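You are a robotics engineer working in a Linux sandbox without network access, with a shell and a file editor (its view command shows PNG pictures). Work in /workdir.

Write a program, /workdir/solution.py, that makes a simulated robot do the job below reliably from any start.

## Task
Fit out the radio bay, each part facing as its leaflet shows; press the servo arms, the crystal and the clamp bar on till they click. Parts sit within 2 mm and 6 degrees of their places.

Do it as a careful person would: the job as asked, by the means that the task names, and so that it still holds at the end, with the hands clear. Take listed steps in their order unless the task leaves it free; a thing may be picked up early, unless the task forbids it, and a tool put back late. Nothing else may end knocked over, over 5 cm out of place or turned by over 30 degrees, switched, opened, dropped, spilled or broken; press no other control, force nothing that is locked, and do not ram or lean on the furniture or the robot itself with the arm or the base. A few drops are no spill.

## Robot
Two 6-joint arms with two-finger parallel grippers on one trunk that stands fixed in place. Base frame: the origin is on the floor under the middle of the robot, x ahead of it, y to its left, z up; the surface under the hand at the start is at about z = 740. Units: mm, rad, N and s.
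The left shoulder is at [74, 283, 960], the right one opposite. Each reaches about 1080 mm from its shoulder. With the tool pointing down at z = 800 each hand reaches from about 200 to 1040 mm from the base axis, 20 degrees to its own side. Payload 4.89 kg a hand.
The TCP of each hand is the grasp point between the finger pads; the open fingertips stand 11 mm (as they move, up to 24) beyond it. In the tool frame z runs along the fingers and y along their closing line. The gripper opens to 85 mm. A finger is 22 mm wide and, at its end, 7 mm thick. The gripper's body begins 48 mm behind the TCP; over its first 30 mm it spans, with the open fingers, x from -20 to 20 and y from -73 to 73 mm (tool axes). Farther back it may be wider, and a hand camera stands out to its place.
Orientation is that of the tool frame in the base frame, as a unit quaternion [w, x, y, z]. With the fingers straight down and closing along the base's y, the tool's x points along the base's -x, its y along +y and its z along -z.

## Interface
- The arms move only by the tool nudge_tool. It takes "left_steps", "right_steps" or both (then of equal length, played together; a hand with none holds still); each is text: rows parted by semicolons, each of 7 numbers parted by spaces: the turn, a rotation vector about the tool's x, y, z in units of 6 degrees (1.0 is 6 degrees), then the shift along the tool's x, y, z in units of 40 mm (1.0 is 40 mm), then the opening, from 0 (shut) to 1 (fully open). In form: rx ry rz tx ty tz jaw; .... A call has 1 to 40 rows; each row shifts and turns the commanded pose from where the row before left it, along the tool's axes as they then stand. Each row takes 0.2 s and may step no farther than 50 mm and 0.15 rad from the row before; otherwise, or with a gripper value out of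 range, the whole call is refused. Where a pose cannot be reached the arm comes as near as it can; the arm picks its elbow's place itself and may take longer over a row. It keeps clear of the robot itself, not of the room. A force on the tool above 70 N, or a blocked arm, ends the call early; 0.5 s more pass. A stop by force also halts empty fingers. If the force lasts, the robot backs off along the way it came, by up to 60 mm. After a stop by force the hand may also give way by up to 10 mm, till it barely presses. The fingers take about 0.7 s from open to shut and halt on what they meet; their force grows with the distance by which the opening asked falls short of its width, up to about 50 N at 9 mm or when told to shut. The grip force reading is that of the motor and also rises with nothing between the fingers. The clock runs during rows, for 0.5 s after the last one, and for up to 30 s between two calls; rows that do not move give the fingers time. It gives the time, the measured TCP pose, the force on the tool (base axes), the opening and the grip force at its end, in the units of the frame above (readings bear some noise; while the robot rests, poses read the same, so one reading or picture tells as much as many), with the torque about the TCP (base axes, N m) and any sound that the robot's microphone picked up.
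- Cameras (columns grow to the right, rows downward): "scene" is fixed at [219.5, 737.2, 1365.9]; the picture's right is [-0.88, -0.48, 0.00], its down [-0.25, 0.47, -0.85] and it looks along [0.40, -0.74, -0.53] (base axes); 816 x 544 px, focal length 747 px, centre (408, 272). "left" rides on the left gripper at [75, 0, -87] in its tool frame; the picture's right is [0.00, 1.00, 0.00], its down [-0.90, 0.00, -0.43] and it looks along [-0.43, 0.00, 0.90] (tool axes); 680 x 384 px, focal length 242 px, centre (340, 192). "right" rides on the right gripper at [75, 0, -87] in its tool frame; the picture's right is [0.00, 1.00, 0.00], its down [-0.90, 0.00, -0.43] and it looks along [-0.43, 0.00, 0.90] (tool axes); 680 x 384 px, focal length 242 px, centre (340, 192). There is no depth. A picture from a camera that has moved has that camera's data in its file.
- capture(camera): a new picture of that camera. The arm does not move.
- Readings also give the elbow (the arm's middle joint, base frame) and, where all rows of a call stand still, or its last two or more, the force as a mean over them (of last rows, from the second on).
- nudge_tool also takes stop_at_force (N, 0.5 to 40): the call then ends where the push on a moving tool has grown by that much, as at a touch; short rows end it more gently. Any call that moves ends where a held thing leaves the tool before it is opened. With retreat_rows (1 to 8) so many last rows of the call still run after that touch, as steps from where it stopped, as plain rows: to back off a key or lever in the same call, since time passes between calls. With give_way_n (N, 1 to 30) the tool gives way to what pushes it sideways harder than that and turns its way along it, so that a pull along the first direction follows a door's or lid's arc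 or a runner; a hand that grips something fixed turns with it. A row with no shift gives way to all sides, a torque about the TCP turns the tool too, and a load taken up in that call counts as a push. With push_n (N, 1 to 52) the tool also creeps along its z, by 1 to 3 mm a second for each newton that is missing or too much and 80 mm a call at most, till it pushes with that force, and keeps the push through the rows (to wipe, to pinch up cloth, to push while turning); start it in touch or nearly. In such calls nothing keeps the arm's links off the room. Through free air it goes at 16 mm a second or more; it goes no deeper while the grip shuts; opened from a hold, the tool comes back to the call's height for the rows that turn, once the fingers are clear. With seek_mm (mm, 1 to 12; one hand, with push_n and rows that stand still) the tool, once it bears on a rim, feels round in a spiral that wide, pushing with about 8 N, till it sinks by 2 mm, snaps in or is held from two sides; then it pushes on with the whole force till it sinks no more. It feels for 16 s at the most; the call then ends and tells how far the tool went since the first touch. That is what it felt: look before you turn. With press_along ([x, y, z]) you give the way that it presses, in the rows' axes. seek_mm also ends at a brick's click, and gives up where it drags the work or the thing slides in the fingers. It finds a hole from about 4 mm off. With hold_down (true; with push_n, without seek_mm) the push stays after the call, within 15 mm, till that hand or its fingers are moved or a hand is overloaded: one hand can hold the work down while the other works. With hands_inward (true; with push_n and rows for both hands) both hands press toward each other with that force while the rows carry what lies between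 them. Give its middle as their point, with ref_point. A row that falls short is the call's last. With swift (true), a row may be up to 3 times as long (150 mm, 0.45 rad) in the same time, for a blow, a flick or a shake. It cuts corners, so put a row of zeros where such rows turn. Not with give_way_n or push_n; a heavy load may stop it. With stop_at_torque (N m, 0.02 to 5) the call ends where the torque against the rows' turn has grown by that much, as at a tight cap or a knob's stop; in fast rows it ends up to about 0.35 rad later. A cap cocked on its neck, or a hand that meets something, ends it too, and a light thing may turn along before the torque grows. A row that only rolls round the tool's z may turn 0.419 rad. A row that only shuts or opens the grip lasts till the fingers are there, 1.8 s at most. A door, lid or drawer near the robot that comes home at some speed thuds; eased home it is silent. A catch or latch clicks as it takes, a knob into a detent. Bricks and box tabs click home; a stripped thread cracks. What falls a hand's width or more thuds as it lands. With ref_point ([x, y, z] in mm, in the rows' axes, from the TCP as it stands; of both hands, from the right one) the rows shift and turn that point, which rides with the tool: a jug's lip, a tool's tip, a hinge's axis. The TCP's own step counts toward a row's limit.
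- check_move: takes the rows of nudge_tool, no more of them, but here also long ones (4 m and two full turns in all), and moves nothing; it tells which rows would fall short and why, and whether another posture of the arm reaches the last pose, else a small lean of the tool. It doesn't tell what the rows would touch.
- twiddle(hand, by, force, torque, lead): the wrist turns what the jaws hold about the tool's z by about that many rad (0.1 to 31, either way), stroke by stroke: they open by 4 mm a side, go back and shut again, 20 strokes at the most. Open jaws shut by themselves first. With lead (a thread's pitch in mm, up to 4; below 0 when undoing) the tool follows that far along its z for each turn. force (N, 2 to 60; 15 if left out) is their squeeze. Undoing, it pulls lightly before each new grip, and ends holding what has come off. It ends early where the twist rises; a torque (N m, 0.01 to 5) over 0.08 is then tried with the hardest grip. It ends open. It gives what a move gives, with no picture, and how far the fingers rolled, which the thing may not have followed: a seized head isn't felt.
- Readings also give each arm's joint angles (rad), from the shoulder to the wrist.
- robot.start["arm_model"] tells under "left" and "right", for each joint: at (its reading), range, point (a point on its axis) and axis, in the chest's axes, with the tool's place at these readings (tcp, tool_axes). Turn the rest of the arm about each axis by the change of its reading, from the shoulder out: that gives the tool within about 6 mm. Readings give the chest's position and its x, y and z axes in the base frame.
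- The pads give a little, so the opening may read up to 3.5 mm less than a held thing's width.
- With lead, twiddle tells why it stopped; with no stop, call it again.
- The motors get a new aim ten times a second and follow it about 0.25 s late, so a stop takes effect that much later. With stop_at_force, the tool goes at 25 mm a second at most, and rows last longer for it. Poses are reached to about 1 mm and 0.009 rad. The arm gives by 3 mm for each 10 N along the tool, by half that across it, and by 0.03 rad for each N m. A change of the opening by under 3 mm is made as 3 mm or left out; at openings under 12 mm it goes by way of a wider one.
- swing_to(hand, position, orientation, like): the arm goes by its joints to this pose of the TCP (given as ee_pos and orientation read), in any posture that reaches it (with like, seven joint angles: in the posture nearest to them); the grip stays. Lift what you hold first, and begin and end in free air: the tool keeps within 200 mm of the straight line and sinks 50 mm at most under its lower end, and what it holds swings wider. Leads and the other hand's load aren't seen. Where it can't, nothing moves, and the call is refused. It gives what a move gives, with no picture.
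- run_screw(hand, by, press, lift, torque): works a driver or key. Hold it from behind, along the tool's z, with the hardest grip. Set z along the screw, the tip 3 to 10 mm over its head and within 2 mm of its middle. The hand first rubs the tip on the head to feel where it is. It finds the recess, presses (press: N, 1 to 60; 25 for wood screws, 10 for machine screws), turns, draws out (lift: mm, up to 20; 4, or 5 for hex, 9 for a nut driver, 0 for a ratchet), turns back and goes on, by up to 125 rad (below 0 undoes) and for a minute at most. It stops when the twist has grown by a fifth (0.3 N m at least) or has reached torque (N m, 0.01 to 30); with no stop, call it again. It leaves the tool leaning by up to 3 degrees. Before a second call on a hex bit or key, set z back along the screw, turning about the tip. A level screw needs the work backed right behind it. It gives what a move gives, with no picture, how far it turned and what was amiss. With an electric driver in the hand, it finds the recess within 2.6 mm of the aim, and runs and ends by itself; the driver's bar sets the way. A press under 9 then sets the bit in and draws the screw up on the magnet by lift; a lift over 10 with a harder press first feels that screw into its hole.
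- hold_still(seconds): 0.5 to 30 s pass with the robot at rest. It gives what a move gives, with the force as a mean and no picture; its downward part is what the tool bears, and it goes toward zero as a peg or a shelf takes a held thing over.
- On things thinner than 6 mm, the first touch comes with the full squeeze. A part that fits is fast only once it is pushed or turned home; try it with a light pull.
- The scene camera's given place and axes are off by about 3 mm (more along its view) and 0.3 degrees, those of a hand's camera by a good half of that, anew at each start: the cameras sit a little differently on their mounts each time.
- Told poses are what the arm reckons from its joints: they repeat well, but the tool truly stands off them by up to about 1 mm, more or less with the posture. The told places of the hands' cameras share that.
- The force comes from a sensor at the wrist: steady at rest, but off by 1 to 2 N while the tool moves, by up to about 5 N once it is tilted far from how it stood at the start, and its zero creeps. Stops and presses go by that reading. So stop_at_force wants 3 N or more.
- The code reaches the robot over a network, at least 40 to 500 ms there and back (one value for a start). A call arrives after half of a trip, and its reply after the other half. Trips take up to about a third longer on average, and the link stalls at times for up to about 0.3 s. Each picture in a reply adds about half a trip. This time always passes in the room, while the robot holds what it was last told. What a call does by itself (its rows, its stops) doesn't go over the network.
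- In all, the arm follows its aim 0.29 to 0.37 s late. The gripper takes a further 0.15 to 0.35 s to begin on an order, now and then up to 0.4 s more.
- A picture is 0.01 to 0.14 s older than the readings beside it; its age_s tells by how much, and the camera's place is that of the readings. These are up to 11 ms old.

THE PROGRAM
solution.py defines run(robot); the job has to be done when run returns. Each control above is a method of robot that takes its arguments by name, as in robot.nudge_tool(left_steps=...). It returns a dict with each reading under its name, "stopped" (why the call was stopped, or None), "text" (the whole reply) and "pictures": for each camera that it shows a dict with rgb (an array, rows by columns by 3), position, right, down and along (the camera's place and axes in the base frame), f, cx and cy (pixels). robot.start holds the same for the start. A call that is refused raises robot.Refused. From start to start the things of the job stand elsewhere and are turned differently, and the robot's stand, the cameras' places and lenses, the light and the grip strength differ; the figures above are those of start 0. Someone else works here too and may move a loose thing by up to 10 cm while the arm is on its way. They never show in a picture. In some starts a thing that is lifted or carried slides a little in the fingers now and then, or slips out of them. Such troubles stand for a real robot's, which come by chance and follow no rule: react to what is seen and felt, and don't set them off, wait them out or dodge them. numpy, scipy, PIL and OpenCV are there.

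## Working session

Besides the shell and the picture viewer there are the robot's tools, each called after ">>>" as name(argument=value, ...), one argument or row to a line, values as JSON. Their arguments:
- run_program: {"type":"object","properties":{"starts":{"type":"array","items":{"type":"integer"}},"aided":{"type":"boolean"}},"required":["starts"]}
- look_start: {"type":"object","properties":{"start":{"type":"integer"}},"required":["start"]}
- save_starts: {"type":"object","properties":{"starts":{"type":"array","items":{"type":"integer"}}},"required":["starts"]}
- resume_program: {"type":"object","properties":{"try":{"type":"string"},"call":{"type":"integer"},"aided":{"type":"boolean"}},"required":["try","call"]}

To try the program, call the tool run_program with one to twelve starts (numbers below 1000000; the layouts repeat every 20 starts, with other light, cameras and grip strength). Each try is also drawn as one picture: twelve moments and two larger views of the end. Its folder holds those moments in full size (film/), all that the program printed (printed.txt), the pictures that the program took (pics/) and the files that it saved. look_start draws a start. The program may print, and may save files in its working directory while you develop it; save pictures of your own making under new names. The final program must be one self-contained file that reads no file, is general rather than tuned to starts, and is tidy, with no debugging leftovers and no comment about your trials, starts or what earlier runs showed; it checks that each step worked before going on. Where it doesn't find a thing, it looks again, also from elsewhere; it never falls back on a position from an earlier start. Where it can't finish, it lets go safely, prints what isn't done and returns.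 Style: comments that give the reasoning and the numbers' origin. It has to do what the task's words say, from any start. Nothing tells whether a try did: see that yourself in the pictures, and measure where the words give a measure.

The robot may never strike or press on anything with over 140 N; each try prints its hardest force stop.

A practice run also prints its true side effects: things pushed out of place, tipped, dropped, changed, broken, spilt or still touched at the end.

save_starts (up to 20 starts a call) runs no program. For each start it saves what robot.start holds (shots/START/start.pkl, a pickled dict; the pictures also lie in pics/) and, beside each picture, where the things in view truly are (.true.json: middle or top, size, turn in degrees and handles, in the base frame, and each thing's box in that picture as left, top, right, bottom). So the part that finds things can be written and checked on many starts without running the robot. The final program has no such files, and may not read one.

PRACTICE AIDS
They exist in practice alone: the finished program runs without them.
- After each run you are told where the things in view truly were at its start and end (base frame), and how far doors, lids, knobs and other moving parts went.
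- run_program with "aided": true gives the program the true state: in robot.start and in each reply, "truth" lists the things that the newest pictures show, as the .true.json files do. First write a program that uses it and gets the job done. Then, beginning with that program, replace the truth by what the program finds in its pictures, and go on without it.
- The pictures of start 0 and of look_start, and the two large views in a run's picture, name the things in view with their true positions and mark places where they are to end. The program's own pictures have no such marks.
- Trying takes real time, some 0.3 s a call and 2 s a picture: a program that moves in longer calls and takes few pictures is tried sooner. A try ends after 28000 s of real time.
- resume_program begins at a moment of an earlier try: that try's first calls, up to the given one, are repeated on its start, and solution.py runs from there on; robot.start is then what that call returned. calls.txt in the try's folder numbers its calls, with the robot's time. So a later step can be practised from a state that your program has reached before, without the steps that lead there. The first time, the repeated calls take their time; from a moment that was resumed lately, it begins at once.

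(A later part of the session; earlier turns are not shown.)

View /workdir/dev/m1.png

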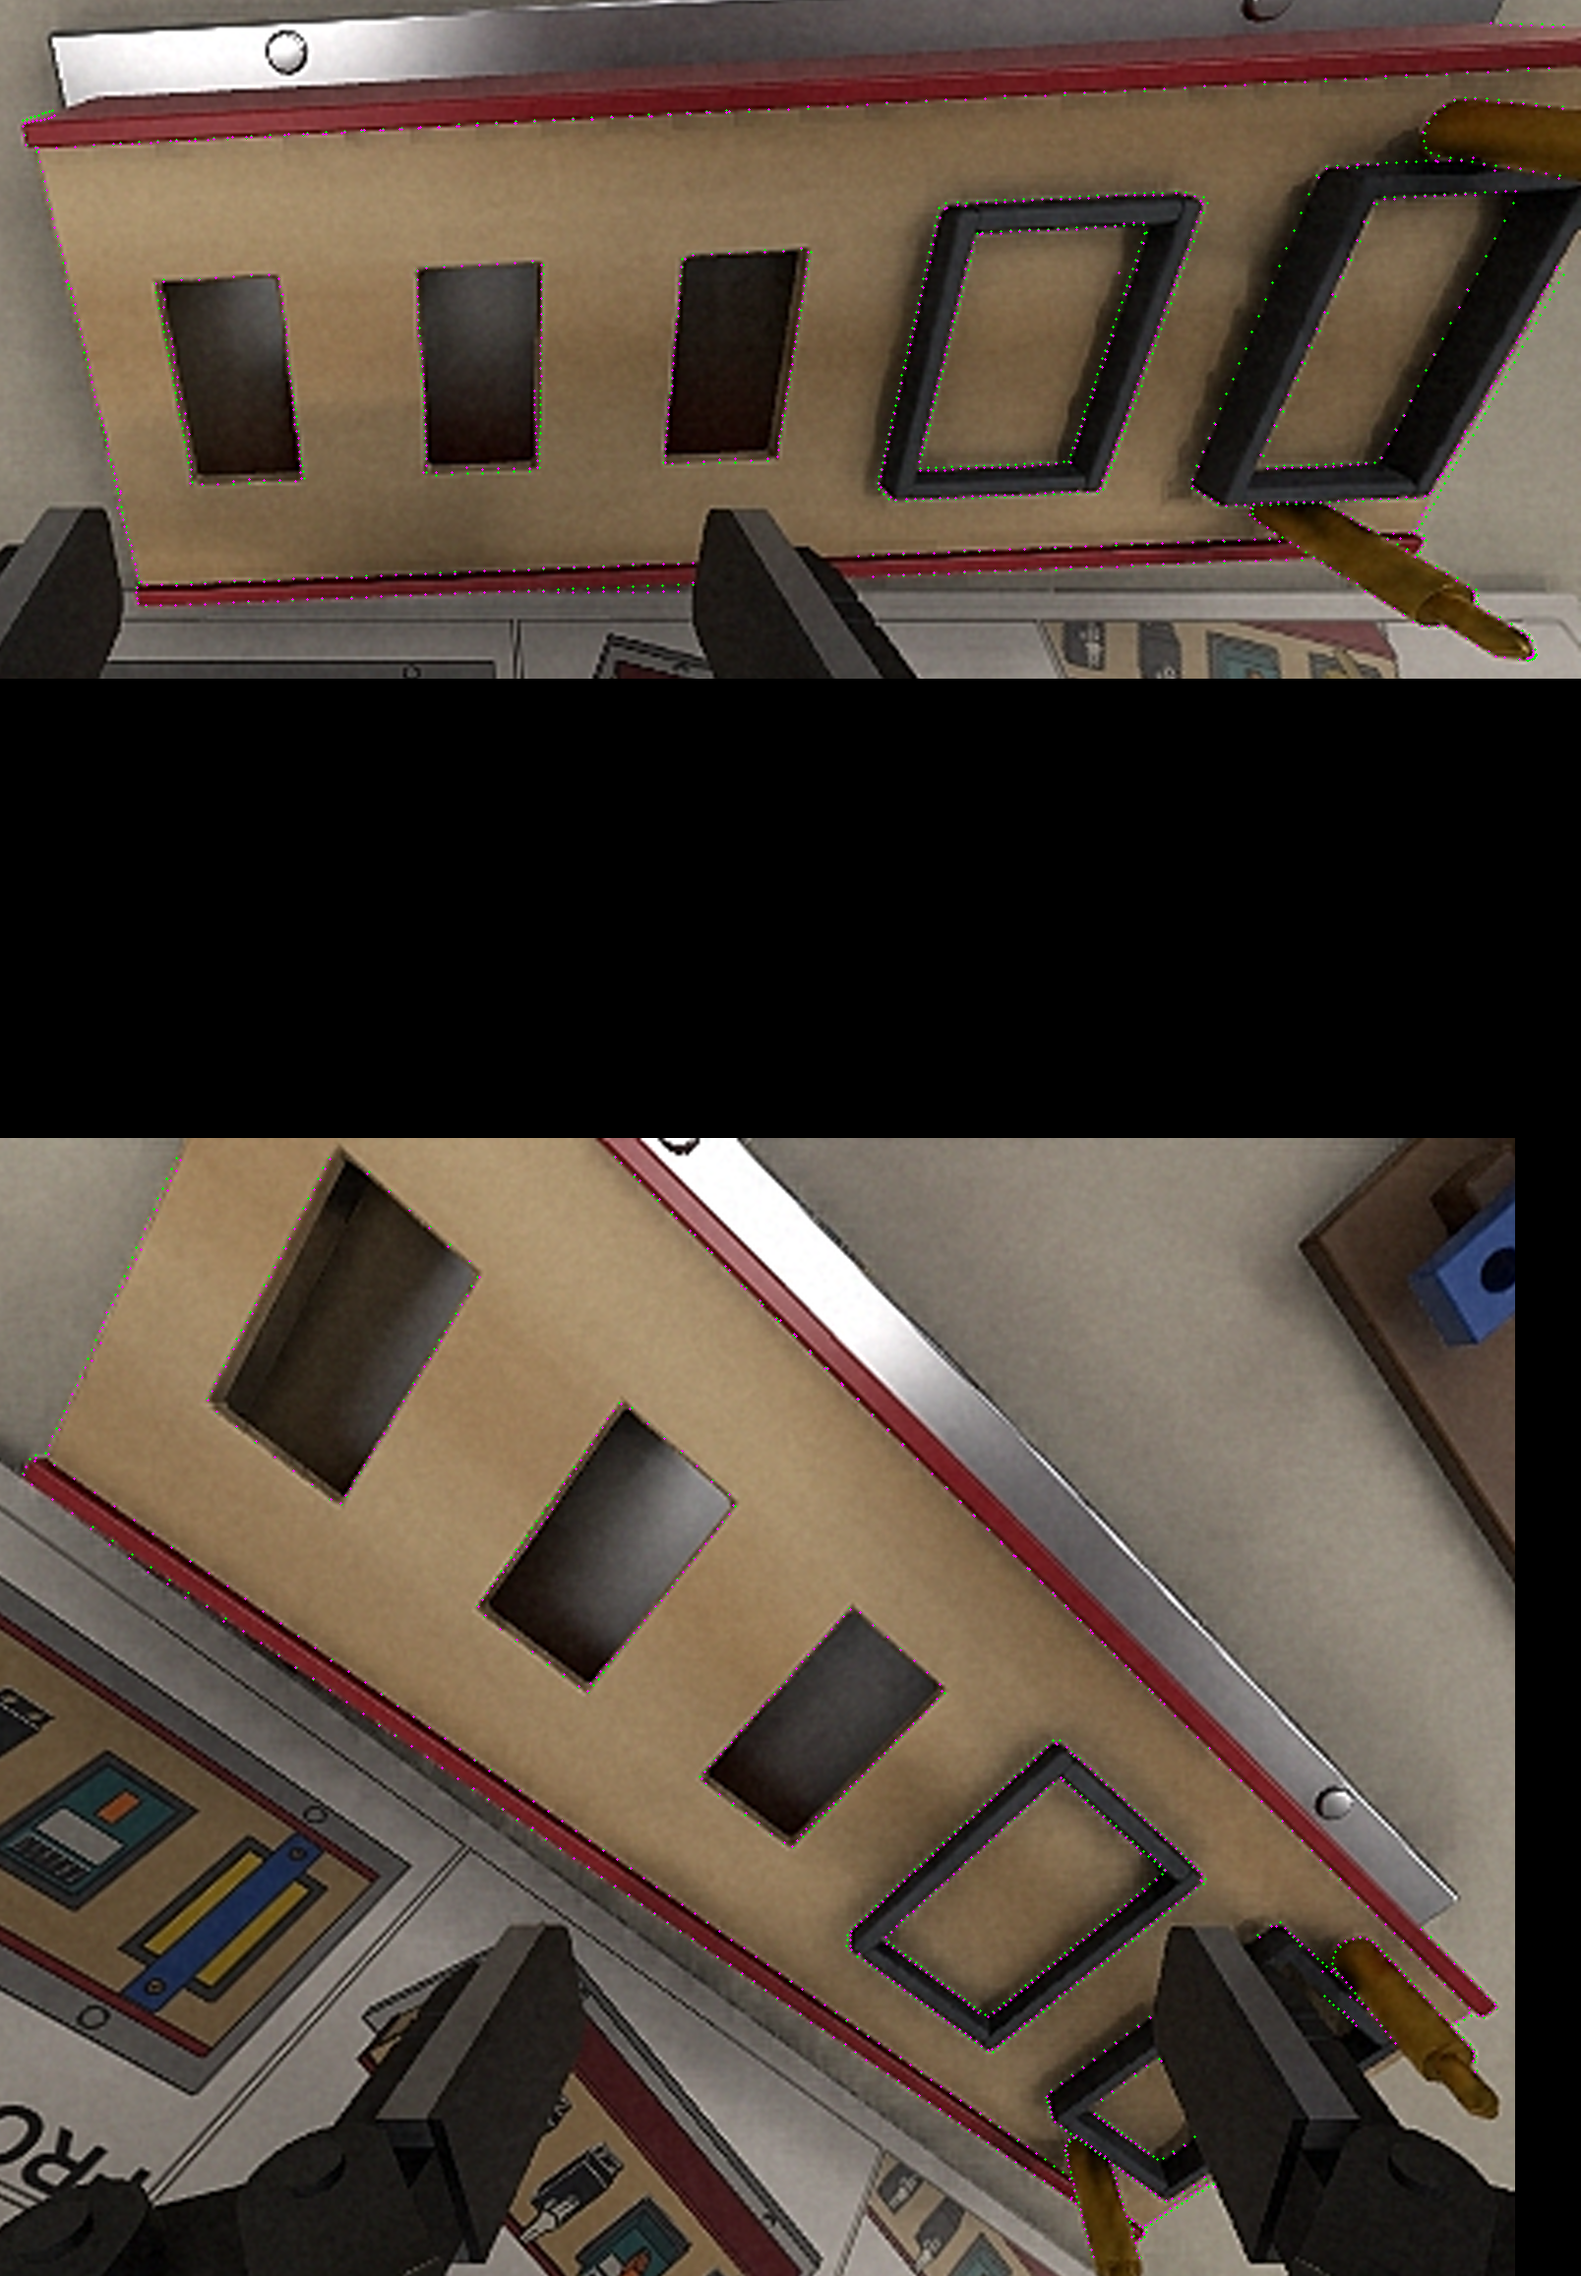

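```bash
cd /workdir; ls -la . src dev runs shots/0 start0; cat src/10_geometry.py; cat src/30_views.py
```

```text
.:
total 36
drwxr-xr-x  8 agent agent 4096 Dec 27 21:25 .
drwxr-xr-x 22 root  root  4096 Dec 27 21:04 ..
drwxr-xr-x  2 agent agent 4096 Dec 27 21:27 dev
drwxr-xr-x  2 agent agent 4096 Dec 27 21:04 pics
drwxr-xr-x  6 agent agent 4096 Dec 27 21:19 runs
drwxr-xr-x 22 agent agent 4096 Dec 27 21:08 shots
-rw-r--r--  1 agent agent 2882 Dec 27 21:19 solution.py
drwxr-xr-x  2 agent agent 4096 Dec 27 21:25 src
drwxr-xr-x  3 agent agent 4096 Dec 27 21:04 start0

dev:
total 5204
drwxr-xr-x 2 agent agent    4096 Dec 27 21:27 .
drwxr-xr-x 8 agent agent    4096 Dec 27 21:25 ..
-rw-r--r-- 1 agent agent    1281 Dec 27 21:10 base0.py
-rw-r--r-- 1 agent agent    1203 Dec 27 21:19 base1.py
-rw-r--r-- 1 agent agent    3026 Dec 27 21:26 common.py
-rw-r--r-- 1 agent agent    5163 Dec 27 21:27 dimfit.py
-rw-r--r-- 1 agent agent    2589 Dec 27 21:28 dims.json
-rw-r--r-- 1 agent agent    9319 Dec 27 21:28 fit005.pkl
-rw-r--r-- 1 agent agent 3280349 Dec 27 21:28 m1.png
-rw-r--r-- 1 agent agent 1985830 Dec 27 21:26 m2.png
-rw-r--r-- 1 agent agent    3427 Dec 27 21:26 models_p.py
-rw-r--r-- 1 agent agent     632 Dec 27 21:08 mont.py
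-rw-r--r-- 1 agent agent     780 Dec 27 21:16 rect.py
-rw-r--r-- 1 agent agent     992 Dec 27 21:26 t1.py

runs:
total 24
drwxr-xr-x 6 agent agent 4096 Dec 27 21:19 .
drwxr-xr-x 8 agent agent 4096 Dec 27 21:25 ..
drwxr-xr-x 4 agent agent 4096 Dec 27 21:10 002_start2
drwxr-xr-x 4 agent agent 4096 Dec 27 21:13 003_start2
drwxr-xr-x 4 agent agent 4096 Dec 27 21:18 004_start2
drwxr-xr-x 4 agent agent 4096 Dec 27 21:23 005_start2

shots/0:
total 2848
drwxr-xr-x  3 agent agent    4096 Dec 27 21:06 .
drwxr-xr-x 22 agent agent    4096 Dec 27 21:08 ..
drwxr-xr-x  2 agent agent    4096 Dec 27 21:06 pics
-rw-r--r--  1 agent agent 2903093 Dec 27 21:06 start.pkl

src:
total 28
drwxr-xr-x 2 agent agent 4096 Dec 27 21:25 .
drwxr-xr-x 8 agent agent 4096 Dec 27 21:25 ..
-rw-r--r-- 1 agent agent 6658 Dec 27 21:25 10_geometry.py
-rw-r--r-- 1 agent agent 9373 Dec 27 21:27 30_views.py

start0:
total 12
drwxr-xr-x 3 agent agent 4096 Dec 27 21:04 .
drwxr-xr-x 8 agent agent 4096 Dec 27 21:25 ..
drwxr-xr-x 2 agent agent 4096 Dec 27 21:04 pics
import cv2
import numpy as np
from scipy import ndimage
from scipy.spatial import ConvexHull
from scipy.spatial.transform import Rotation

# ------------------------------------------------------------------------------------------------
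# Poses: 4 x 4 matrices, mm. Angles are degrees unless a name says otherwise.
# ------------------------------------------------------------------------------------------------

TABLE = 740.0  # height of the table top, from the robot's data sheet


def shift(x=0.0, y=0.0, z=0.0):
    pose = np.eye(4)
    pose[:3, 3] = x, y, z
    return pose


def turn(x=0.0, y=0.0, z=0.0):
    """A turn by this rotation vector."""
    pose = np.eye(4)
    pose[:3, :3] = Rotation.from_rotvec([x, y, z], degrees=True).as_matrix()
    return pose


def inv(pose):
    return np.linalg.inv(pose)


def apply(pose, points):
    return np.asarray(points, float) @ pose[:3, :3].T + pose[:3, 3]


def rotvec(pose):
    return Rotation.from_matrix(pose[:3, :3]).as_rotvec(degrees=True)


def twist(pose):
    """Shift and rotation vector of a pose, as six numbers."""
    return np.r_[pose[:3, 3], rotvec(pose)]


def from_twist(six):
    return shift(*six[:3]) @ turn(*six[3:])


def apart(a, b):
    """Distance and angle between two poses."""
    six = twist(inv(a) @ b)
    return np.linalg.norm(six[:3]), np.linalg.norm(six[3:])


def heading(vector):
    return np.degrees(np.arctan2(vector[1], vector[0]))


def wrap(angle):
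    return (angle + 180.0) % 360.0 - 180.0


DOWN = turn(y=180)  # fingers down, closing along the base's y, the camera on the robot's side


# ------------------------------------------------------------------------------------------------
# Shapes: every thing is a set of painted convex solids. They serve both to predict outlines in a
# picture and to keep the hand clear of things.
# ------------------------------------------------------------------------------------------------

PAINTS = ("pale", "black", "blue", "brass", "yellow", "orange", "teal", "red", "wood", "brown",
          "green", "white", "steel", "veil")
(PALE, BLACK, BLUE, BRASS, YELLOW, ORANGE, TEAL, RED, WOOD, BROWN,
 GREEN, WHITE, STEEL, VEIL) = range(len(PAINTS))
NOTHING = -1  # a ray that meets no solid; VEIL marks solids that hide things but are not matched


class Solid:
    """The convex hull of some points, with its planes and with samples along its edges."""

    def __init__(self, points, paint):
        hull = ConvexHull(points)
        self.paint = paint
        self.corners = hull.points[hull.vertices]
        self.centre = (self.corners.min(0) + self.corners.max(0)) / 2
        self.radius = np.linalg.norm(self.corners - self.centre, axis=1).max()
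        self.planes = hull.equations[np.unique(hull.equations.round(5), axis=0, return_index=True)[1]]
        samples = []
        for i, neighbours in enumerate(hull.neighbors):
            for k, j in enumerate(neighbours):
                one, other = hull.equations[[i, j], :3]
                if j > i and one @ other < 0.99999:
                    a, b = hull.points[np.delete(hull.simplices[i], k)]
                    length = np.linalg.norm(b - a)
                    count = max(1, round(length / (1.5 if length < 60 else 3.0)))
                    for part in (np.arange(count) + 0.5) / count:
                        samples.append(np.r_[a + part * (b - a), (b - a) / length, one, other])
        self.edges = np.array(samples)  # point, direction, and the normals of the two faces


def box(xs, ys, zs, paint):
    """xs, ys, zs: from and to, or one number for a half width about zero."""
    spans = [(-s, s) if np.isscalar(s) else s for s in (xs, ys, zs)]
    return Solid([(x, y, z) for x in spans[0] for y in spans[1] for z in spans[2]], paint)


def lathe(x, y, profile, paint):
    """A round solid with an upright axis; profile lists (radius, z)."""
    angles = np.arange(20) * np.pi / 10
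    return Solid([(x + r * np.cos(a), y + r * np.sin(a), z) for r, z in profile for a in angles], paint)


def rod(x, y, radius, zs, paint):
    return lathe(x, y, [(radius, z) for z in zs], paint)


def rounded(half_x, half_y, zs, radius, paint):
    """A box with all its edges rounded."""
    steps = np.radians([0, 22.5, 45, 67.5, 90] if radius > 2 else [0, 45, 90])
    ball = np.array([(np.cos(a) * np.cos(b), np.sin(a) * np.cos(b), np.sin(b)) for a in steps for b in steps])
    corner = np.array([half_x, half_y, (zs[1] - zs[0]) / 2]) - radius + radius * ball
    signs = [(x, y, z) for x in (-1, 1) for y in (-1, 1) for z in (-1, 1)]
    return Solid(np.vstack([corner * s for s in signs]) + [0, 0, (zs[0] + zs[1]) / 2], paint)


def frame(x, y, inner, wall, zs, paint):
    """Four walls round an opening with the half widths inner."""
    a, b = inner
    return [box((x + s * a, x + s * (a + wall)), (y - b - wall, y + b + wall), zs, paint) for s in (-1, 1)] + \
           [box((x - a, x + a), (y + s * b, y + s * (b + wall)), zs, paint) for s in (-1, 1)]


class Shape:
    def __init__(self, solids):
        self.solids = solids
        self.paints = np.array([s.paint for s in solids])
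        self.corners = np.vstack([s.corners for s in solids])
        self.low, self.high = self.corners.min(0), self.corners.max(0)
        self.centre = (self.low + self.high) / 2
        self.radius = np.linalg.norm(self.corners - self.centre, axis=1).max()
        self.edges = np.vstack([s.edges for s in solids])
        self.owner = np.concatenate([np.full(len(s.edges), i) for i, s in enumerate(solids)])

    def cast(self, eye, rays):
        """For unit rays from eye (own frame): distance to the first solid met, and its index."""
        depth = np.full(len(rays), np.inf)
        index = np.full(len(rays), NOTHING)
        for i, solid in enumerate(self.solids):
            to = solid.centre - eye
            near = np.flatnonzero(to @ to - (rays @ to) ** 2 < solid.radius ** 2)
            if len(near):
                slope = rays[near] @ solid.planes[:, :3].T
                slope[slope == 0] = 1e-12
                reach = -(solid.planes[:, :3] @ eye + solid.planes[:, 3]) / slope
                enter = np.where(slope < 0, reach, -np.inf).max(1)
                leave = np.where(slope > 0, reach, np.inf).min(1)
                hit = (enter < leave) & (enter > 0) & (enter < depth[near])
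                depth[near[hit]], index[near[hit]] = enter[hit], i
        return depth, index

    def distance(self, points):
        """How far points (own frame) are outside the shape, at least; below zero inside."""
        return np.min([(points @ s.planes[:, :3].T + s.planes[:, 3]).max(1) for s in self.solids], axis=0)


# ------------------------------------------------------------------------------------------------
# Pictures
# ------------------------------------------------------------------------------------------------

# The hand camera in the tool frame, from the data sheet: columns are right, down, along, place.
MOUNT = np.array([[0.0, -0.9026, -0.4305, 75.0],
                  [1.0, 0.0, 0.0, 0.0],
                  [0.0, -0.4305, 0.9026, -87.0],
                  [0.0, 0.0, 0.0, 1.0]])
MOUNT[:3, :3] = Rotation.from_matrix(MOUNT[:3, :3]).as_matrix()


def camera_pose(picture):
    pose = shift(*picture["position"])
    axes = np.column_stack([picture["right"], picture["down"], picture["along"]])
    pose[:3, :3] = Rotation.from_matrix(axes).as_matrix()
    return pose


def table_colour(rgb):
    """The table fills most of a picture's upper half and is the brightest large, nearly grey area."""
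    pixels = rgb[:rgb.shape[0] * 5 // 9:2, ::2].reshape(-1, 3).astype(float)
    grey = pixels[np.ptp(pixels, axis=1) < 0.3 * pixels.max(1)]
    bright = grey[grey.sum(1) >= np.median(grey.sum(1))]
    return np.median(bright, axis=0)


def colour_features(colours):
    """Redness, blueness and brightness of colours given relative to the table's, as logarithms,
    so that shade changes only the last. The added 0.1 calms the grain in dark areas."""
    red, green, blue = np.moveaxis(np.log(np.maximum(colours, 0) + 0.1), -1, 0)
    return np.stack([red - green, blue - green, (red + green + blue) / 3], axis=-1)


def likeness(colours):
    """For each paint, how well colours go with it: 1 at its typical colour, falling toward 0."""
    features = colour_features(colours).astype(np.float32)
    out = np.empty(features.shape[:-1] + (len(PALETTE),), np.float32)
    for paint, (typical, spread) in PALETTE.items():
        off = (features - np.float32(typical)) / np.float32(spread)
        out[..., paint] = (1 + (off * off).sum(-1) / 6) ** -4
    return out


class View:
    """A picture with its camera, and with the hand that hides a part of it."""

    def __init__(self, picture, pose, white, tool=None, gap=None):
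        self.pose, self.tool, self.gap = pose, tool, gap
        self.f = picture["f"]
        self.middle = np.array([picture["cx"], picture["cy"]]) - 0.5  # pixel centres are whole numbers
        self.size = np.array(picture["rgb"].shape[1::-1])
        self.colours = cv2.GaussianBlur(picture["rgb"].astype(np.float32) / np.float32(white), (0, 0), 0.6)
        self.fingers = [] if tool is None else [(gripper(round(gap * 2) / 2), tool)]

    @cached_property
    def odds(self):
        """For each pixel and paint: how that paint fares against the best fitting one, 0 to 1."""
        like = likeness(self.colours)
        return like / np.maximum(like.max(-1, keepdims=True), 0.02)

    def project(self, points):
        local = apply(inv(self.pose), points)
        return self.middle + self.f * local[..., :2] / np.maximum(local[..., 2:], 1.0)

    def inside(self, pixels, margin=1):
        return ((pixels >= margin) & (pixels <= self.size - 1 - margin)).all(-1)

    def rays(self, pixels):
        local = np.concatenate([(pixels - self.middle) / self.f, np.ones(pixels.shape[:-1] + (1,))], -1)
        return local @ self.pose[:3, :3].T / np.linalg.norm(local, axis=-1, keepdims=True)

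    def on_level(self, pixels, z):
        """Where the rays through pixels meet the height z."""
        rays, eye = self.rays(np.asarray(pixels, float)), self.pose[:3, 3]
        return eye + rays * (z - eye[2]) / np.minimum(rays[..., 2:], -1e-3)

    def cast(self, pixels, things):
        """What pixels show of things (shape, pose): depth, number of the thing and solid, paint."""
        rays = self.rays(pixels)
        depth = np.full(len(rays), np.inf)
        thing, solid, paint = np.full((3, len(rays)), NOTHING)
        for number, (shape, pose) in enumerate(things + self.fingers):
            found, index = shape.cast(apply(inv(pose), self.pose[:3, 3]), rays @ pose[:3, :3])
            nearer = found < depth
            depth[nearer], thing[nearer], solid[nearer] = found[nearer], number, index[nearer]
            paint[nearer] = shape.paints[index[nearer]]
        return depth, thing, solid, paint


def sample(image, pixels):
    """Bilinear samples; pixels has two axes before the last."""
    spots = pixels.astype(np.float32)
    return cv2.remap(image, spots[..., 0], spots[..., 1], cv2.INTER_LINEAR, borderMode=cv2.BORDER_REPLICATE)


def outline(view, shape, pose, others):
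    """The points where the shape's paint should change in the picture. Gives for each the point
    (own frame), its pixel, the outward normal in the picture and the paints on both sides."""
    eye = apply(inv(pose), view.pose[:3, 3])
    to_eye = eye - shape.edges[:, :3]
    facing = [(to_eye * shape.edges[:, k:k + 3]).sum(1) > 0 for k in (6, 9)]
    keep = np.flatnonzero((facing[0] != facing[1]) & (shape.paints[shape.owner] != VEIL))
    keep = keep[view.inside(view.project(apply(pose, shape.edges[keep, :3])), 4)]
    edges, owner = shape.edges[keep], shape.owner[keep]
    pixels = view.project(apply(pose, edges[:, :3]))
    along = view.project(apply(pose, edges[:, :3] + 0.1 * edges[:, 3:6])) - pixels
    normals = along[:, ::-1] * [1, -1] / (np.linalg.norm(along, axis=1, keepdims=True) + 1e-9)
    outward = view.project(apply(pose, edges[:, :3] + 0.1 * (edges[:, 6:9] + edges[:, 9:12]))) - pixels
    normals *= np.sign((normals * outward).sum(1, keepdims=True))
    things = [(shape, pose)] + list(others)
    _, thing, solid, inner = view.cast(pixels - 1.0 * normals, things)
    depth, _, _, outer = view.cast(pixels + 1.0 * normals, things)
    good = (thing == 0) & (solid == owner) & (outer != inner) & (outer != VEIL)
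    good &= depth > np.linalg.norm(to_eye[keep], axis=1) - 2.0  # not the rim of something nearer
    return edges[good, :3], pixels[good], normals[good], inner[good], outer[good]


def find_edges(view, pixels, normals, inner, outer, reach):
    """Along each normal: the offset (px) of the step from the inner paint to the outer, and how
    much to trust it."""
    offsets = np.arange(-reach - 3, reach + 3.01, 0.5)
    spots = pixels[:, None] + offsets[None, :, None] * normals[:, None]
    colours = sample(view.colours, spots)
    like = likeness(colours)
    like /= np.maximum(like.max(-1, keepdims=True), 0.02)
    rows = np.arange(len(pixels))
    own = like[rows, :, inner]
    beyond = np.where((outer == NOTHING)[:, None], 1 - 0.9 * own, like[rows, :, outer] * (1 - 0.5 * own))
    step = np.zeros(own.shape)
    step[:, 1:-1] = np.linalg.norm(colours[:, 2:] - colours[:, :-2], axis=-1)
    # The paints are judged 1.5 and 2.5 px to each side, where the blur has faded.
    score = step[:, 6:-6] * (np.maximum(own[:, 3:-9], own[:, 1:-11]) + 0.02)
    score *= np.maximum(beyond[:, 9:-3], beyond[:, 11:-1]) + 0.1
    score *= np.exp(-0.5 * (offsets[6:-6] / reach) ** 2)
    best = score.argmax(1) + 6
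    for _ in range(2):  # climb to the very top of the step, then take its centre of mass
        best = np.clip(best + step[rows[:, None], best[:, None] + [-1, 0, 1]].argmax(1) - 1, 4, len(offsets) - 5)
    around = best[:, None] + np.arange(-3, 4)
    mass = np.maximum(step[rows[:, None], around] - 0.5 * step[rows, best][:, None], 0) + 1e-9
    return (mass * offsets[around]).sum(1) / mass.sum(1), np.clip(score.max(1) / 0.04, 0, 1)


def fit(views, shape, pose, slack, others=(), reaches=(6, 4, 2.5, 2, 2)):
    """Moves a shape till its outline lies on the edges in the views. slack: how far it may be off,
    along and about the base's axes (mm, degrees). Gives the pose and the share of the outline found."""
    start, moved, share = pose, np.zeros(6), 0.0
    pivot = apply(pose, shape.centre)
    slack = np.asarray(slack, float) + 1e-4
    for reach in reaches:
        rows, misses, trusts = [], [], []
        for view in views:
            points, pixels, normals, inner, outer = outline(view, shape, pose, others)
            if len(points):
                miss, trust = find_edges(view, pixels, normals, inner, outer, reach)
                world = apply(pose, points)
                lever = world - pivot - moved[:3]
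                motions = list(np.eye(3)) + [np.cross(axis, lever) * np.pi / 180 for axis in np.eye(3)]
                rows.append(np.column_stack([((view.project(world + 0.01 * m) - pixels) * normals).sum(1) * 100
                                             for m in motions]))
                misses.append(miss)
                trusts.append(trust)
        if not rows:
            return start, 0.0
        rows, misses, trusts = np.vstack(rows), np.concatenate(misses), np.concatenate(trusts)
        step = np.zeros(6)
        for width in np.geomspace(reach, max(0.5, reach / 5), 6):
            # Neighbouring samples err together, so each counts as if it were good to 1 px only.
            weights = trusts / (1 + ((misses - rows @ step) / width) ** 2) ** 2
            step = np.linalg.solve(rows.T * weights @ rows + np.diag(slack ** -2),
                                   rows.T @ (weights * misses) - moved / slack ** 2)
        moved += step
        pose = shift(*(pivot + moved[:3])) @ turn(*moved[3:]) @ shift(*-pivot) @ start
        share = np.mean(trusts * (np.abs(misses - rows @ step) < 1.0))
    return pose, share
```

```bash
cd /workdir; cat dev/models_p.py dev/common.py dev/base1.py dev/dims.json; cat solution.py
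```

```text
# parametrised models, for measuring dimensions
import sys; sys.path.insert(0,'/workdir/dev')
exec(open('/workdir/src/10_geometry.py').read())
def servo(p):
    s=[rounded(p['hx'],p['hy'],(0,p['top']),p['r'],BLACK), box(p['fx'],p['fy'],(p['f0'],p['f1']),BLACK),
       rod(0,p['sy'],p['dr'],(p['top'],p['d1']),BLUE), lathe(0,p['sy'],[(p['sr'],p['d1']),(p['sr'],p['s1']-0.8),(p['sr']-.8,p['s1'])],BRASS)]
    s+=[rod(a*p['rx'],b*p['ry'],p['rr'],(p['f1'],p['f1']+.3),BRASS) for a in (-1,1) for b in (-1,1)]
    s+=[box((a*p['hx'],a*(p['hx']+.1)),p['ly'],(p['l0'],p['l1']),WHITE) for a in (-1,1)]
    return Shape(s)
P={}
P['servo']=dict(hx=10,hy=20,top=37,r=1.2,fx=9,fy=27,f0=25,f1=27.5,sy=10,dr=7.5,d1=39.5,sr=2.9,s1=45,rx=5,ry=24,rr=1.8,ly=17,l0=4,l1=20)
def receiver(p):
    return Shape([rounded(p['hx'],p['hy'],(0,p['top']),p['r'],TEAL), box(p['lx'],(p['l0'],p['l1']),(p['top'],p['top']+.1),WHITE),
       box(p['px'],(p['p0'],p['p1']),(p['top'],p['ph']),BLACK), box(p['sx'],(p['s0'],p['s1']),(p['top'],p['top']+.05),BLACK)])
P['receiver']=dict(hx=15,hy=23,top=18,r=1.2,lx=12.5,l0=-1.5,l1=10.5,px=12,p0=13.5,p1=21,ph=19.2,sx=3.3,s0=-18.5,s1=-5.5)
def pack(p): return Shape([rounded(p['hx'],p['hy'],(0,p['top']),p['r'],YELLOW)])
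P['pack']=dict(hx=14.5,hy=26,top=29,r=6)
def crystal(p): return Shape([rounded(p['ax'],p['ay'],(0,p['m']+1),1,STEEL),rounded(p['hx'],p['hy'],(p['m'],p['top']),.6,ORANGE)])
P['crystal']=dict(ax=2.8,ay=6,m=10,hx=3.5,hy=7,top=23)
def arm(p):
    w=[Solid([(a*x,b*y,z) for x,y in ((p['w0'],4),(p['w1'],p['L']-1),(p['w1']-1,p['L'])) for a in (-1,1) for z in (p['z0'],p['z1'])],WHITE) for b in (-1,1)]
    return Shape([rod(0,0,p['r'],(0,p['top']),WHITE)]+w+[rod(0,b*y,p['hr'],(p['z1'],p['z1']+.05),BLACK) for b in (-1,1) for y in (p['h0'],(p['h0']+p['h1'])/2,p['h1'])])
P['arm']=dict(r=5.8,top=9.7,w0=4.2,w1=2.7,L=19,z0=6.3,z1=9.3,hr=.9,h0=9.5,h1=16.5)
def bar(p): return Shape([box(p['hx'],p['hy'],(0,p['top']),BLUE)]+[rod(0,b*p['y'],p['r'],(p['top'],p['top']+.05),BLACK) for b in (-1,1)])
P['bar']=dict(hx=7,hy=43,top=8,y=35,r=3)
def bay(p):
    d=p['deck']; d0=d-p['th']
    xs=[-p['wx']]+[p['x0']+p['pitch']*k+s*p['cx'] for k in range(3) for s in (-1,1)]+[p['wx']]
    s=[box((xs[k],xs[k+1]),p['cy'],(d0,d),WOOD) for k in (0,2,4,6)]
    s+=[box(p['wx'],(b*p['cy'],b*p['wy']),(d0,d),WOOD) for b in (-1,1)]
    s+=[box((b*p['wx'],b*(p['wx']-4)),p['wy'],(5,d0),WOOD) for b in (-1,1)]
    s+=[box(p['wx']-4,p['wy'],(5,d0),BLACK)]
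    s+=[box(p['rx'],(b*p['wy'],b*p['ry']),(p['base'],p['rz']),RED) for b in (-1,1)]
    s+=[box(138,61,(0,p["base"]),VEIL)]
    s+=frame(p['ax'],0,(p['aix'],p['aiy']),p['aw'],(d,p['az']),BLACK)+frame(p['bx'],0,(p['bix'],p['biy']),p['bw'],(d,p['bz']),BLACK)
    for b in (-1,1):
        s+=[rod(p['px'],b*p['py'],p['pr'],(d,p['pz']),BRASS),lathe(p['px'],b*p['py'],[(p['nr'],p['pz']),(p['nr'],p['nz']),(.8,p['tz'])],BRASS)]
    return Shape(s)
P['bay']=dict(deck=41,th=3,wx=128,wy=44,x0=13,pitch=45,cx=10.6,cy=20.6,rx=128,ry=47,rz=43,base=5,ax=-36,aix=15.6,aiy=23.6,aw=4,az=46,bx=-97,bix=15.2,biy=26.7,bw=4,bz=49,px=-97,py=35,pr=4,pz=70,nr=2.5,nz=80,tz=83)
def board(p):
    t=p['top']
    s=[box(p['hx'],p['hy'],(0,t),BROWN)]+[rod(p['x0']+35*k,p['y0'],p['pr'],(t,20),BROWN) for k in range(3)]
    return Shape(s)
P['board']=dict(hx=102.5,hy=46,top=8,x0=-82.5,y0=0,pr=4.5)
F=dict(servo=servo,receiver=receiver,pack=pack,crystal=crystal,arm=arm,bar=bar,bay=bay,board=board)
import sys,pickle; sys.path.insert(0,'/workdir/dev')
from functools import cached_property, lru_cache
exec(open('/workdir/dev/models_p.py').read())
from mont import mont
np.set_printoptions(precision=2,suppress=True,linewidth=170)
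exec(open('/workdir/src/30_views.py').read())
def fingertip(gap): return -33.0+np.sqrt(57.5**2-(gap/2-5.5)**2)-0.2
P['pad']=dict(w=11,t=7.3,L=37.5,r=4,dz=0,dy=0)
def pads(p,gap):
    h=gap/2+p['dy']; tip=fingertip(gap)+p['dz']; r=p['r']
    prof=[(p['w'],tip-p['L'])]+[(p['w']-r+r*np.cos(a),tip-r+r*np.sin(a)) for a in np.radians([0,30,60,90])]
    return [Solid([(a*x,s*y,z) for x,z in prof for a in (-1,1) for y in (h,h+p['t'])],BLACK) for s in (-1,1)]
def linkage(gap):
    h,tip=gap/2,fingertip(gap)
    def link(half,pts,r):
        ring=[(r*np.cos(a),r*np.sin(a)) for a in np.arange(8)*np.pi/4]
        return [Solid([(x,s*(y+dy),z+dz) for x in (-half,half) for y,z in pts for dy,dz in ring],VEIL) for s in (-1,1)]
    knuckle=(h+7.7,tip-44.5); elbow=(h+25.6,tip-51)
    s=link(8,[(h+9,tip-8),(h+10,tip-40)],5)+link(14,[knuckle,elbow],7)+link(20,[knuckle,(13.2,-77.5)],7)+link(14,[elbow,(64,-82)],8)
    s+=[box(20,30,(-70,-48),VEIL),rod(0,0,40,(-240,-62),VEIL)]
    return s
@lru_cache(None)
def gripper(gap): return Shape(pads(P['pad'],gap)+linkage(gap))
def cf(*rgb): return colour_features(np.array(rgb)/np.array([165,158,143.]))
PALETTE={PALE:(cf(150,144,130),(.05,.06,.3)),BLACK:(cf(35,35,35),(.08,.1,.3)),BLUE:(cf(40,62,120),(.15,.2,.3)),BRASS:(cf(115,80,20),(.1,.25,.3)),
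 YELLOW:(cf(155,125,15),(.08,.3,.25)),ORANGE:(cf(175,85,20),(.15,.2,.25)),TEAL:(cf(35,68,68),(.15,.1,.3)),RED:(cf(115,25,32),(.25,.12,.3)),
 WOOD:(cf(160,128,88),(.05,.08,.2)),BROWN:(cf(90,62,42),(.08,.08,.3)),GREEN:(cf(35,80,35),(.15,.15,.3)),WHITE:(cf(175,173,168),(.05,.06,.25)),STEEL:(cf(100,100,100),(.06,.07,.3))}
def mkview(o,c,side='left',mount=MOUNT,white=None):
    pic=c['pictures'][side]
    tool=camera_pose(pic)@inv(MOUNT); tool[:3,3]=o[side+'_ee_pos']
    v=View(pic,tool@mount,table_colour(pic['rgb']) if white is None else white,tool,o[side+'_finger_gap']); v.rgb=pic['rgb']
    return v
def overlay(v,things,scale=5,pad=12,edges=True,box_=None,reach=2):
    im=cv2.resize(np.ascontiguousarray(v.rgb[:,:,::-1]),None,fx=scale,fy=scale,interpolation=cv2.INTER_CUBIC)
    allp=[]
    for i,(sh,T) in enumerate(things):
        pts,px,n,a,b=outline(v,sh,T,things[:i]+things[i+1:]); allp.append(px)
        if not len(px): continue
        m,w=find_edges(v,px,n,a,b,reach)
        for p,q,ww in zip(px,px+m[:,None]*n,w):
            cv2.circle(im,tuple(((p+.5)*scale).astype(int)),1,(0,255,0),-1)
            if edges and ww>.3: cv2.circle(im,tuple(((q+.5)*scale).astype(int)),1,(255,0,255),-1)
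    allp=np.vstack(allp)
    if box_ is None:
        if not len(allp): return im[:10,:10]
        lo=np.maximum(allp.min(0)-pad,0); hi=allp.max(0)+pad
    else: lo,hi=np.array(box_[:2]),np.array(box_[2:])
    lo=(lo*scale).astype(int); hi=(hi*scale).astype(int)
    return im[lo[1]:hi[1],lo[0]:hi[0]]
import numpy as np, pickle, time
from scipy.spatial.transform import Rotation as Rot
def R_of(q): return Rot.from_quat([q[1],q[2],q[3],q[0]]).as_matrix()
def Rz(a): return Rot.from_rotvec([0,0,np.radians(a)]).as_matrix()
def Ry(a): return Rot.from_rotvec([0,np.radians(a),0]).as_matrix()
DOWN=np.diag([-1.,1,-1])
class Arm:
    def __init__(s,robot,side):
        s.r=robot; s.side=side; s.take(robot.start); s.jaw=1.0
    def take(s,o):
        s.p=np.array(o[s.side+'_ee_pos']); s.R=R_of(o[s.side+'_orientation']); s.o=o
    def go(s,p,R,jaw=None,still=3,**kw):
        if jaw is not None: s.jaw=jaw
        p=np.array(p,float)
        rv=Rot.from_matrix(s.R.T@R).as_rotvec()
        n=int(max(1,np.ceil(np.linalg.norm(p-s.p)/40),np.ceil(np.linalg.norm(rv)/0.14)))
        rows=[];Rc=s.R
        for i in range(n):
            t=Rc.T@(p-s.p)/n
            rows.append(' '.join('%.5f'%v for v in [*(rv/n/np.radians(6)),*(t/40),s.jaw]))
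            Rc=Rc@Rot.from_rotvec(rv/n).as_matrix()
        rows+=['0 0 0 0 0 0 %.4f'%s.jaw]*still
        o=s.r.nudge_tool(**{s.side+'_steps':';'.join(rows)},**kw)
        s.p=p; s.R=R; s.o=o
        if o['stopped']: s.take(o); print(o['stopped'])
        return o
{"servo": {"hx": 10.074797510514314, "hy": 20.040878639465877, "top": 37.26817085117435, "r": 1.7330882031526478, "fx": 8.875811466862787, "fy": 26.85908801540103, "f0": 25.134129467773565, "f1": 27.983704717353326, "sy": 10.036736778068734, "dr": 7.470407208972527, "d1": 40.138718409477136, "sr": 2.772866299135928, "s1": 44.95709750399794, "rx": 5.032053318223928, "ry": 23.904818552922634, "rr": 1.7151632993503096, "ly": 15.945773039998452, "l0": 4.977573390137754, "l1": 20.66399516064153}, "receiver": {"hx": 14.934543246923445, "hy": 23.041696773262828, "top": 18.433535114772273, "r": 1.40361669133557, "lx": 12.435237901728927, "l0": -1.3543953069080987, "l1": 10.496198292224342, "px": 11.963263653392552, "p0": 12.999352083510214, "p1": 21.997726285849534, "ph": 19.201728287574834, "sx": 3.910114761274686, "s0": -18.541230456762644, "s1": -5.269034600917701}, "pack": {"hx": 14.165640248266662, "hy": 25.74969120207248, "top": 29.016960583158795, "r": 6.0061953628828}, "crystal": {"ax": 2.948936820193277, "ay": 5.784754378825729, "m": 10.19342150639022, "hx": 3.5554552184291963, "hy": 6.613078278369634, "top": 22.82839872337269}, "arm": {"r": 5.716853345311357, "top": 9.414387672961013, "w0": 3.644484639602364, "w1": 2.553904734302937, "L": 18.79574031863439, "z0": 5.523372819511156, "z1": 9.22763897901111, "hr": 0.8010823552922918, "h0": 9.515859988048934, "h1": 16.52584557052538}, "bar": {"hx": 6.805748841657195, "hy": 42.98562147163721, "top": 7.744784852742789, "y": 35.55671156215327, "r": 3.1649646055336835},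 "bay": {"deck": 42.327113073341984, "th": 0.3040196438127497, "wx": 127.18382589787561, "wy": 43.736708371975666, "x0": 11.931719178771955, "pitch": 44.928418439095246, "cx": 10.754832692101564, "cy": 20.752038715886822, "rx": 127.75916261264581, "ry": 47.98260036430703, "rz": 43.79076319586799, "base": 5.000000000000006, "ax": -38.008606961573335, "aix": 15.679610723841813, "aiy": 23.67137292160526, "aw": 3.6861548453769712, "az": 47.47750518290419, "bx": -97.12195837765222, "bix": 15.207929557755362, "biy": 26.678350914079846, "bw": 3.6026592395406944, "bz": 49.378897870183074, "px": -97.01618918836198, "py": 35.51014931176765, "pr": 4.496269680115796, "pz": 71.5669511860003, "nr": 2.5669827296604533, "nz": 80.38960298750038, "tz": 82.83393315652229}, "board": {"hx": 102.47552005677063, "hy": 45.961555874258806, "top": 7.639551839192694, "x0": -82.5, "y0": 0.0, "pr": 4.5}, "pad": {"w": 10.898768165502096, "t": 6.774522461434126, "L": 37.64788526219987, "r": 4.519272246298268, "dz": 0.033527297525577884, "dy": -0.04050678590806255}}import numpy as np, pickle, time
from scipy.spatial.transform import Rotation as Rot
def R_of(q): return Rot.from_quat([q[1],q[2],q[3],q[0]]).as_matrix()
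def Rz(a): return Rot.from_rotvec([0,0,np.radians(a)]).as_matrix()
def Ry(a): return Rot.from_rotvec([0,np.radians(a),0]).as_matrix()
DOWN=np.diag([-1.,1,-1])
class Arm:
    def __init__(s,robot,side):
        s.r=robot; s.side=side; s.take(robot.start); s.jaw=1.0
    def take(s,o):
        s.p=np.array(o[s.side+'_ee_pos']); s.R=R_of(o[s.side+'_orientation']); s.o=o
    def go(s,p,R,jaw=None,still=3,**kw):
        if jaw is not None: s.jaw=jaw
        p=np.array(p,float)
        rv=Rot.from_matrix(s.R.T@R).as_rotvec()
        n=int(max(1,np.ceil(np.linalg.norm(p-s.p)/40),np.ceil(np.linalg.norm(rv)/0.14)))
        rows=[];Rc=s.R
        for i in range(n):
            t=Rc.T@(p-s.p)/n
            rows.append(' '.join('%.5f'%v for v in [*(rv/n/np.radians(6)),*(t/40),s.jaw]))
            Rc=Rc@Rot.from_rotvec(rv/n).as_matrix()
        rows+=['0 0 0 0 0 0 %.4f'%s.jaw]*still
        o=s.r.nudge_tool(**{s.side+'_steps':';'.join(rows)},**kw)
        s.p=p; s.R=R; s.o=o
        if o['stopped']: s.take(o); print(o['stopped'])
        return o
def run(robot):
    L=Arm(robot,'left'); Rr=Arm(robot,'right')
    T={}
    for t in robot.start['truth']: T.setdefault(t['name'],[]).append(t)
    o=Rr.go([450,-450,1050],DOWN)
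    log=[]
    def look(name,tgt,yaw,d,pitch=0):
        R=Rz(yaw)@Ry(pitch)@DOWN
        al=R@np.array([-0.43,0,0.9]); cam=np.array(tgt)-al*d
        p=cam-R@np.array([75,0,-87])
        o=L.go(p,R)
        c=robot.capture(camera='left')
        log.append((name,o,c))
    L.go([400,250,1000],DOWN)
    for j in (1,.7,.5,.35,.25,.15,0,1):
        L.go(L.p,DOWN,j,0); o=L.go(L.p,DOWN,j,1); log.append(('jaw',o,robot.capture(camera='left')))
    b=np.array(T['radio bay'][0]['centre'])
    for yaw in (-90,-45,0,45,90,150):
        look('bay',b,yaw,230)
        for dy in (95,0,-70):
            look('bay',b+[0,dy,10],yaw,165 if dy>50 else 140)
    look('bay',b+[0,60,0],60,230)
    look('bay',b+[0,90,0],0,175,-35)
    look('bay',b+[0,-60,0],0,175,-35)
    L.go([560,100,900],DOWN)
    for name in ('standard servo','radio receiver','receiver pack','receiver crystal','clamp bar','servo arm'):
        t=T[name][0]; c=np.array(t['centre']); c[2]=t['foot_top_z'][1]
        y0=(t['yaw']+45)%90-45
        L.go([c[0],c[1],850],DOWN)
        for yaw,pitch in ((y0,0),(y0,25),(y0,-35),(y0+45,-15),(y0+90,-35),(y0+90,0),(y0,0),(y0-90,0),(y0-90,-35)):
            look(name,c,yaw,{0:122,25:135,-35:150,-15:135}[pitch],pitch)
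        L.go([c[0],c[1],850],DOWN)
    t=T['small parts board'][0]; c=np.array(t['centre'])
    for yaw in (-90,0,90):
        look('board',c,yaw,200)
        look('board',c+[0,-20,0],yaw,145)
        look('board',c+[0,-20,0],yaw,170,-35)
    pickle.dump(log,open('log.pkl','wb'))
```

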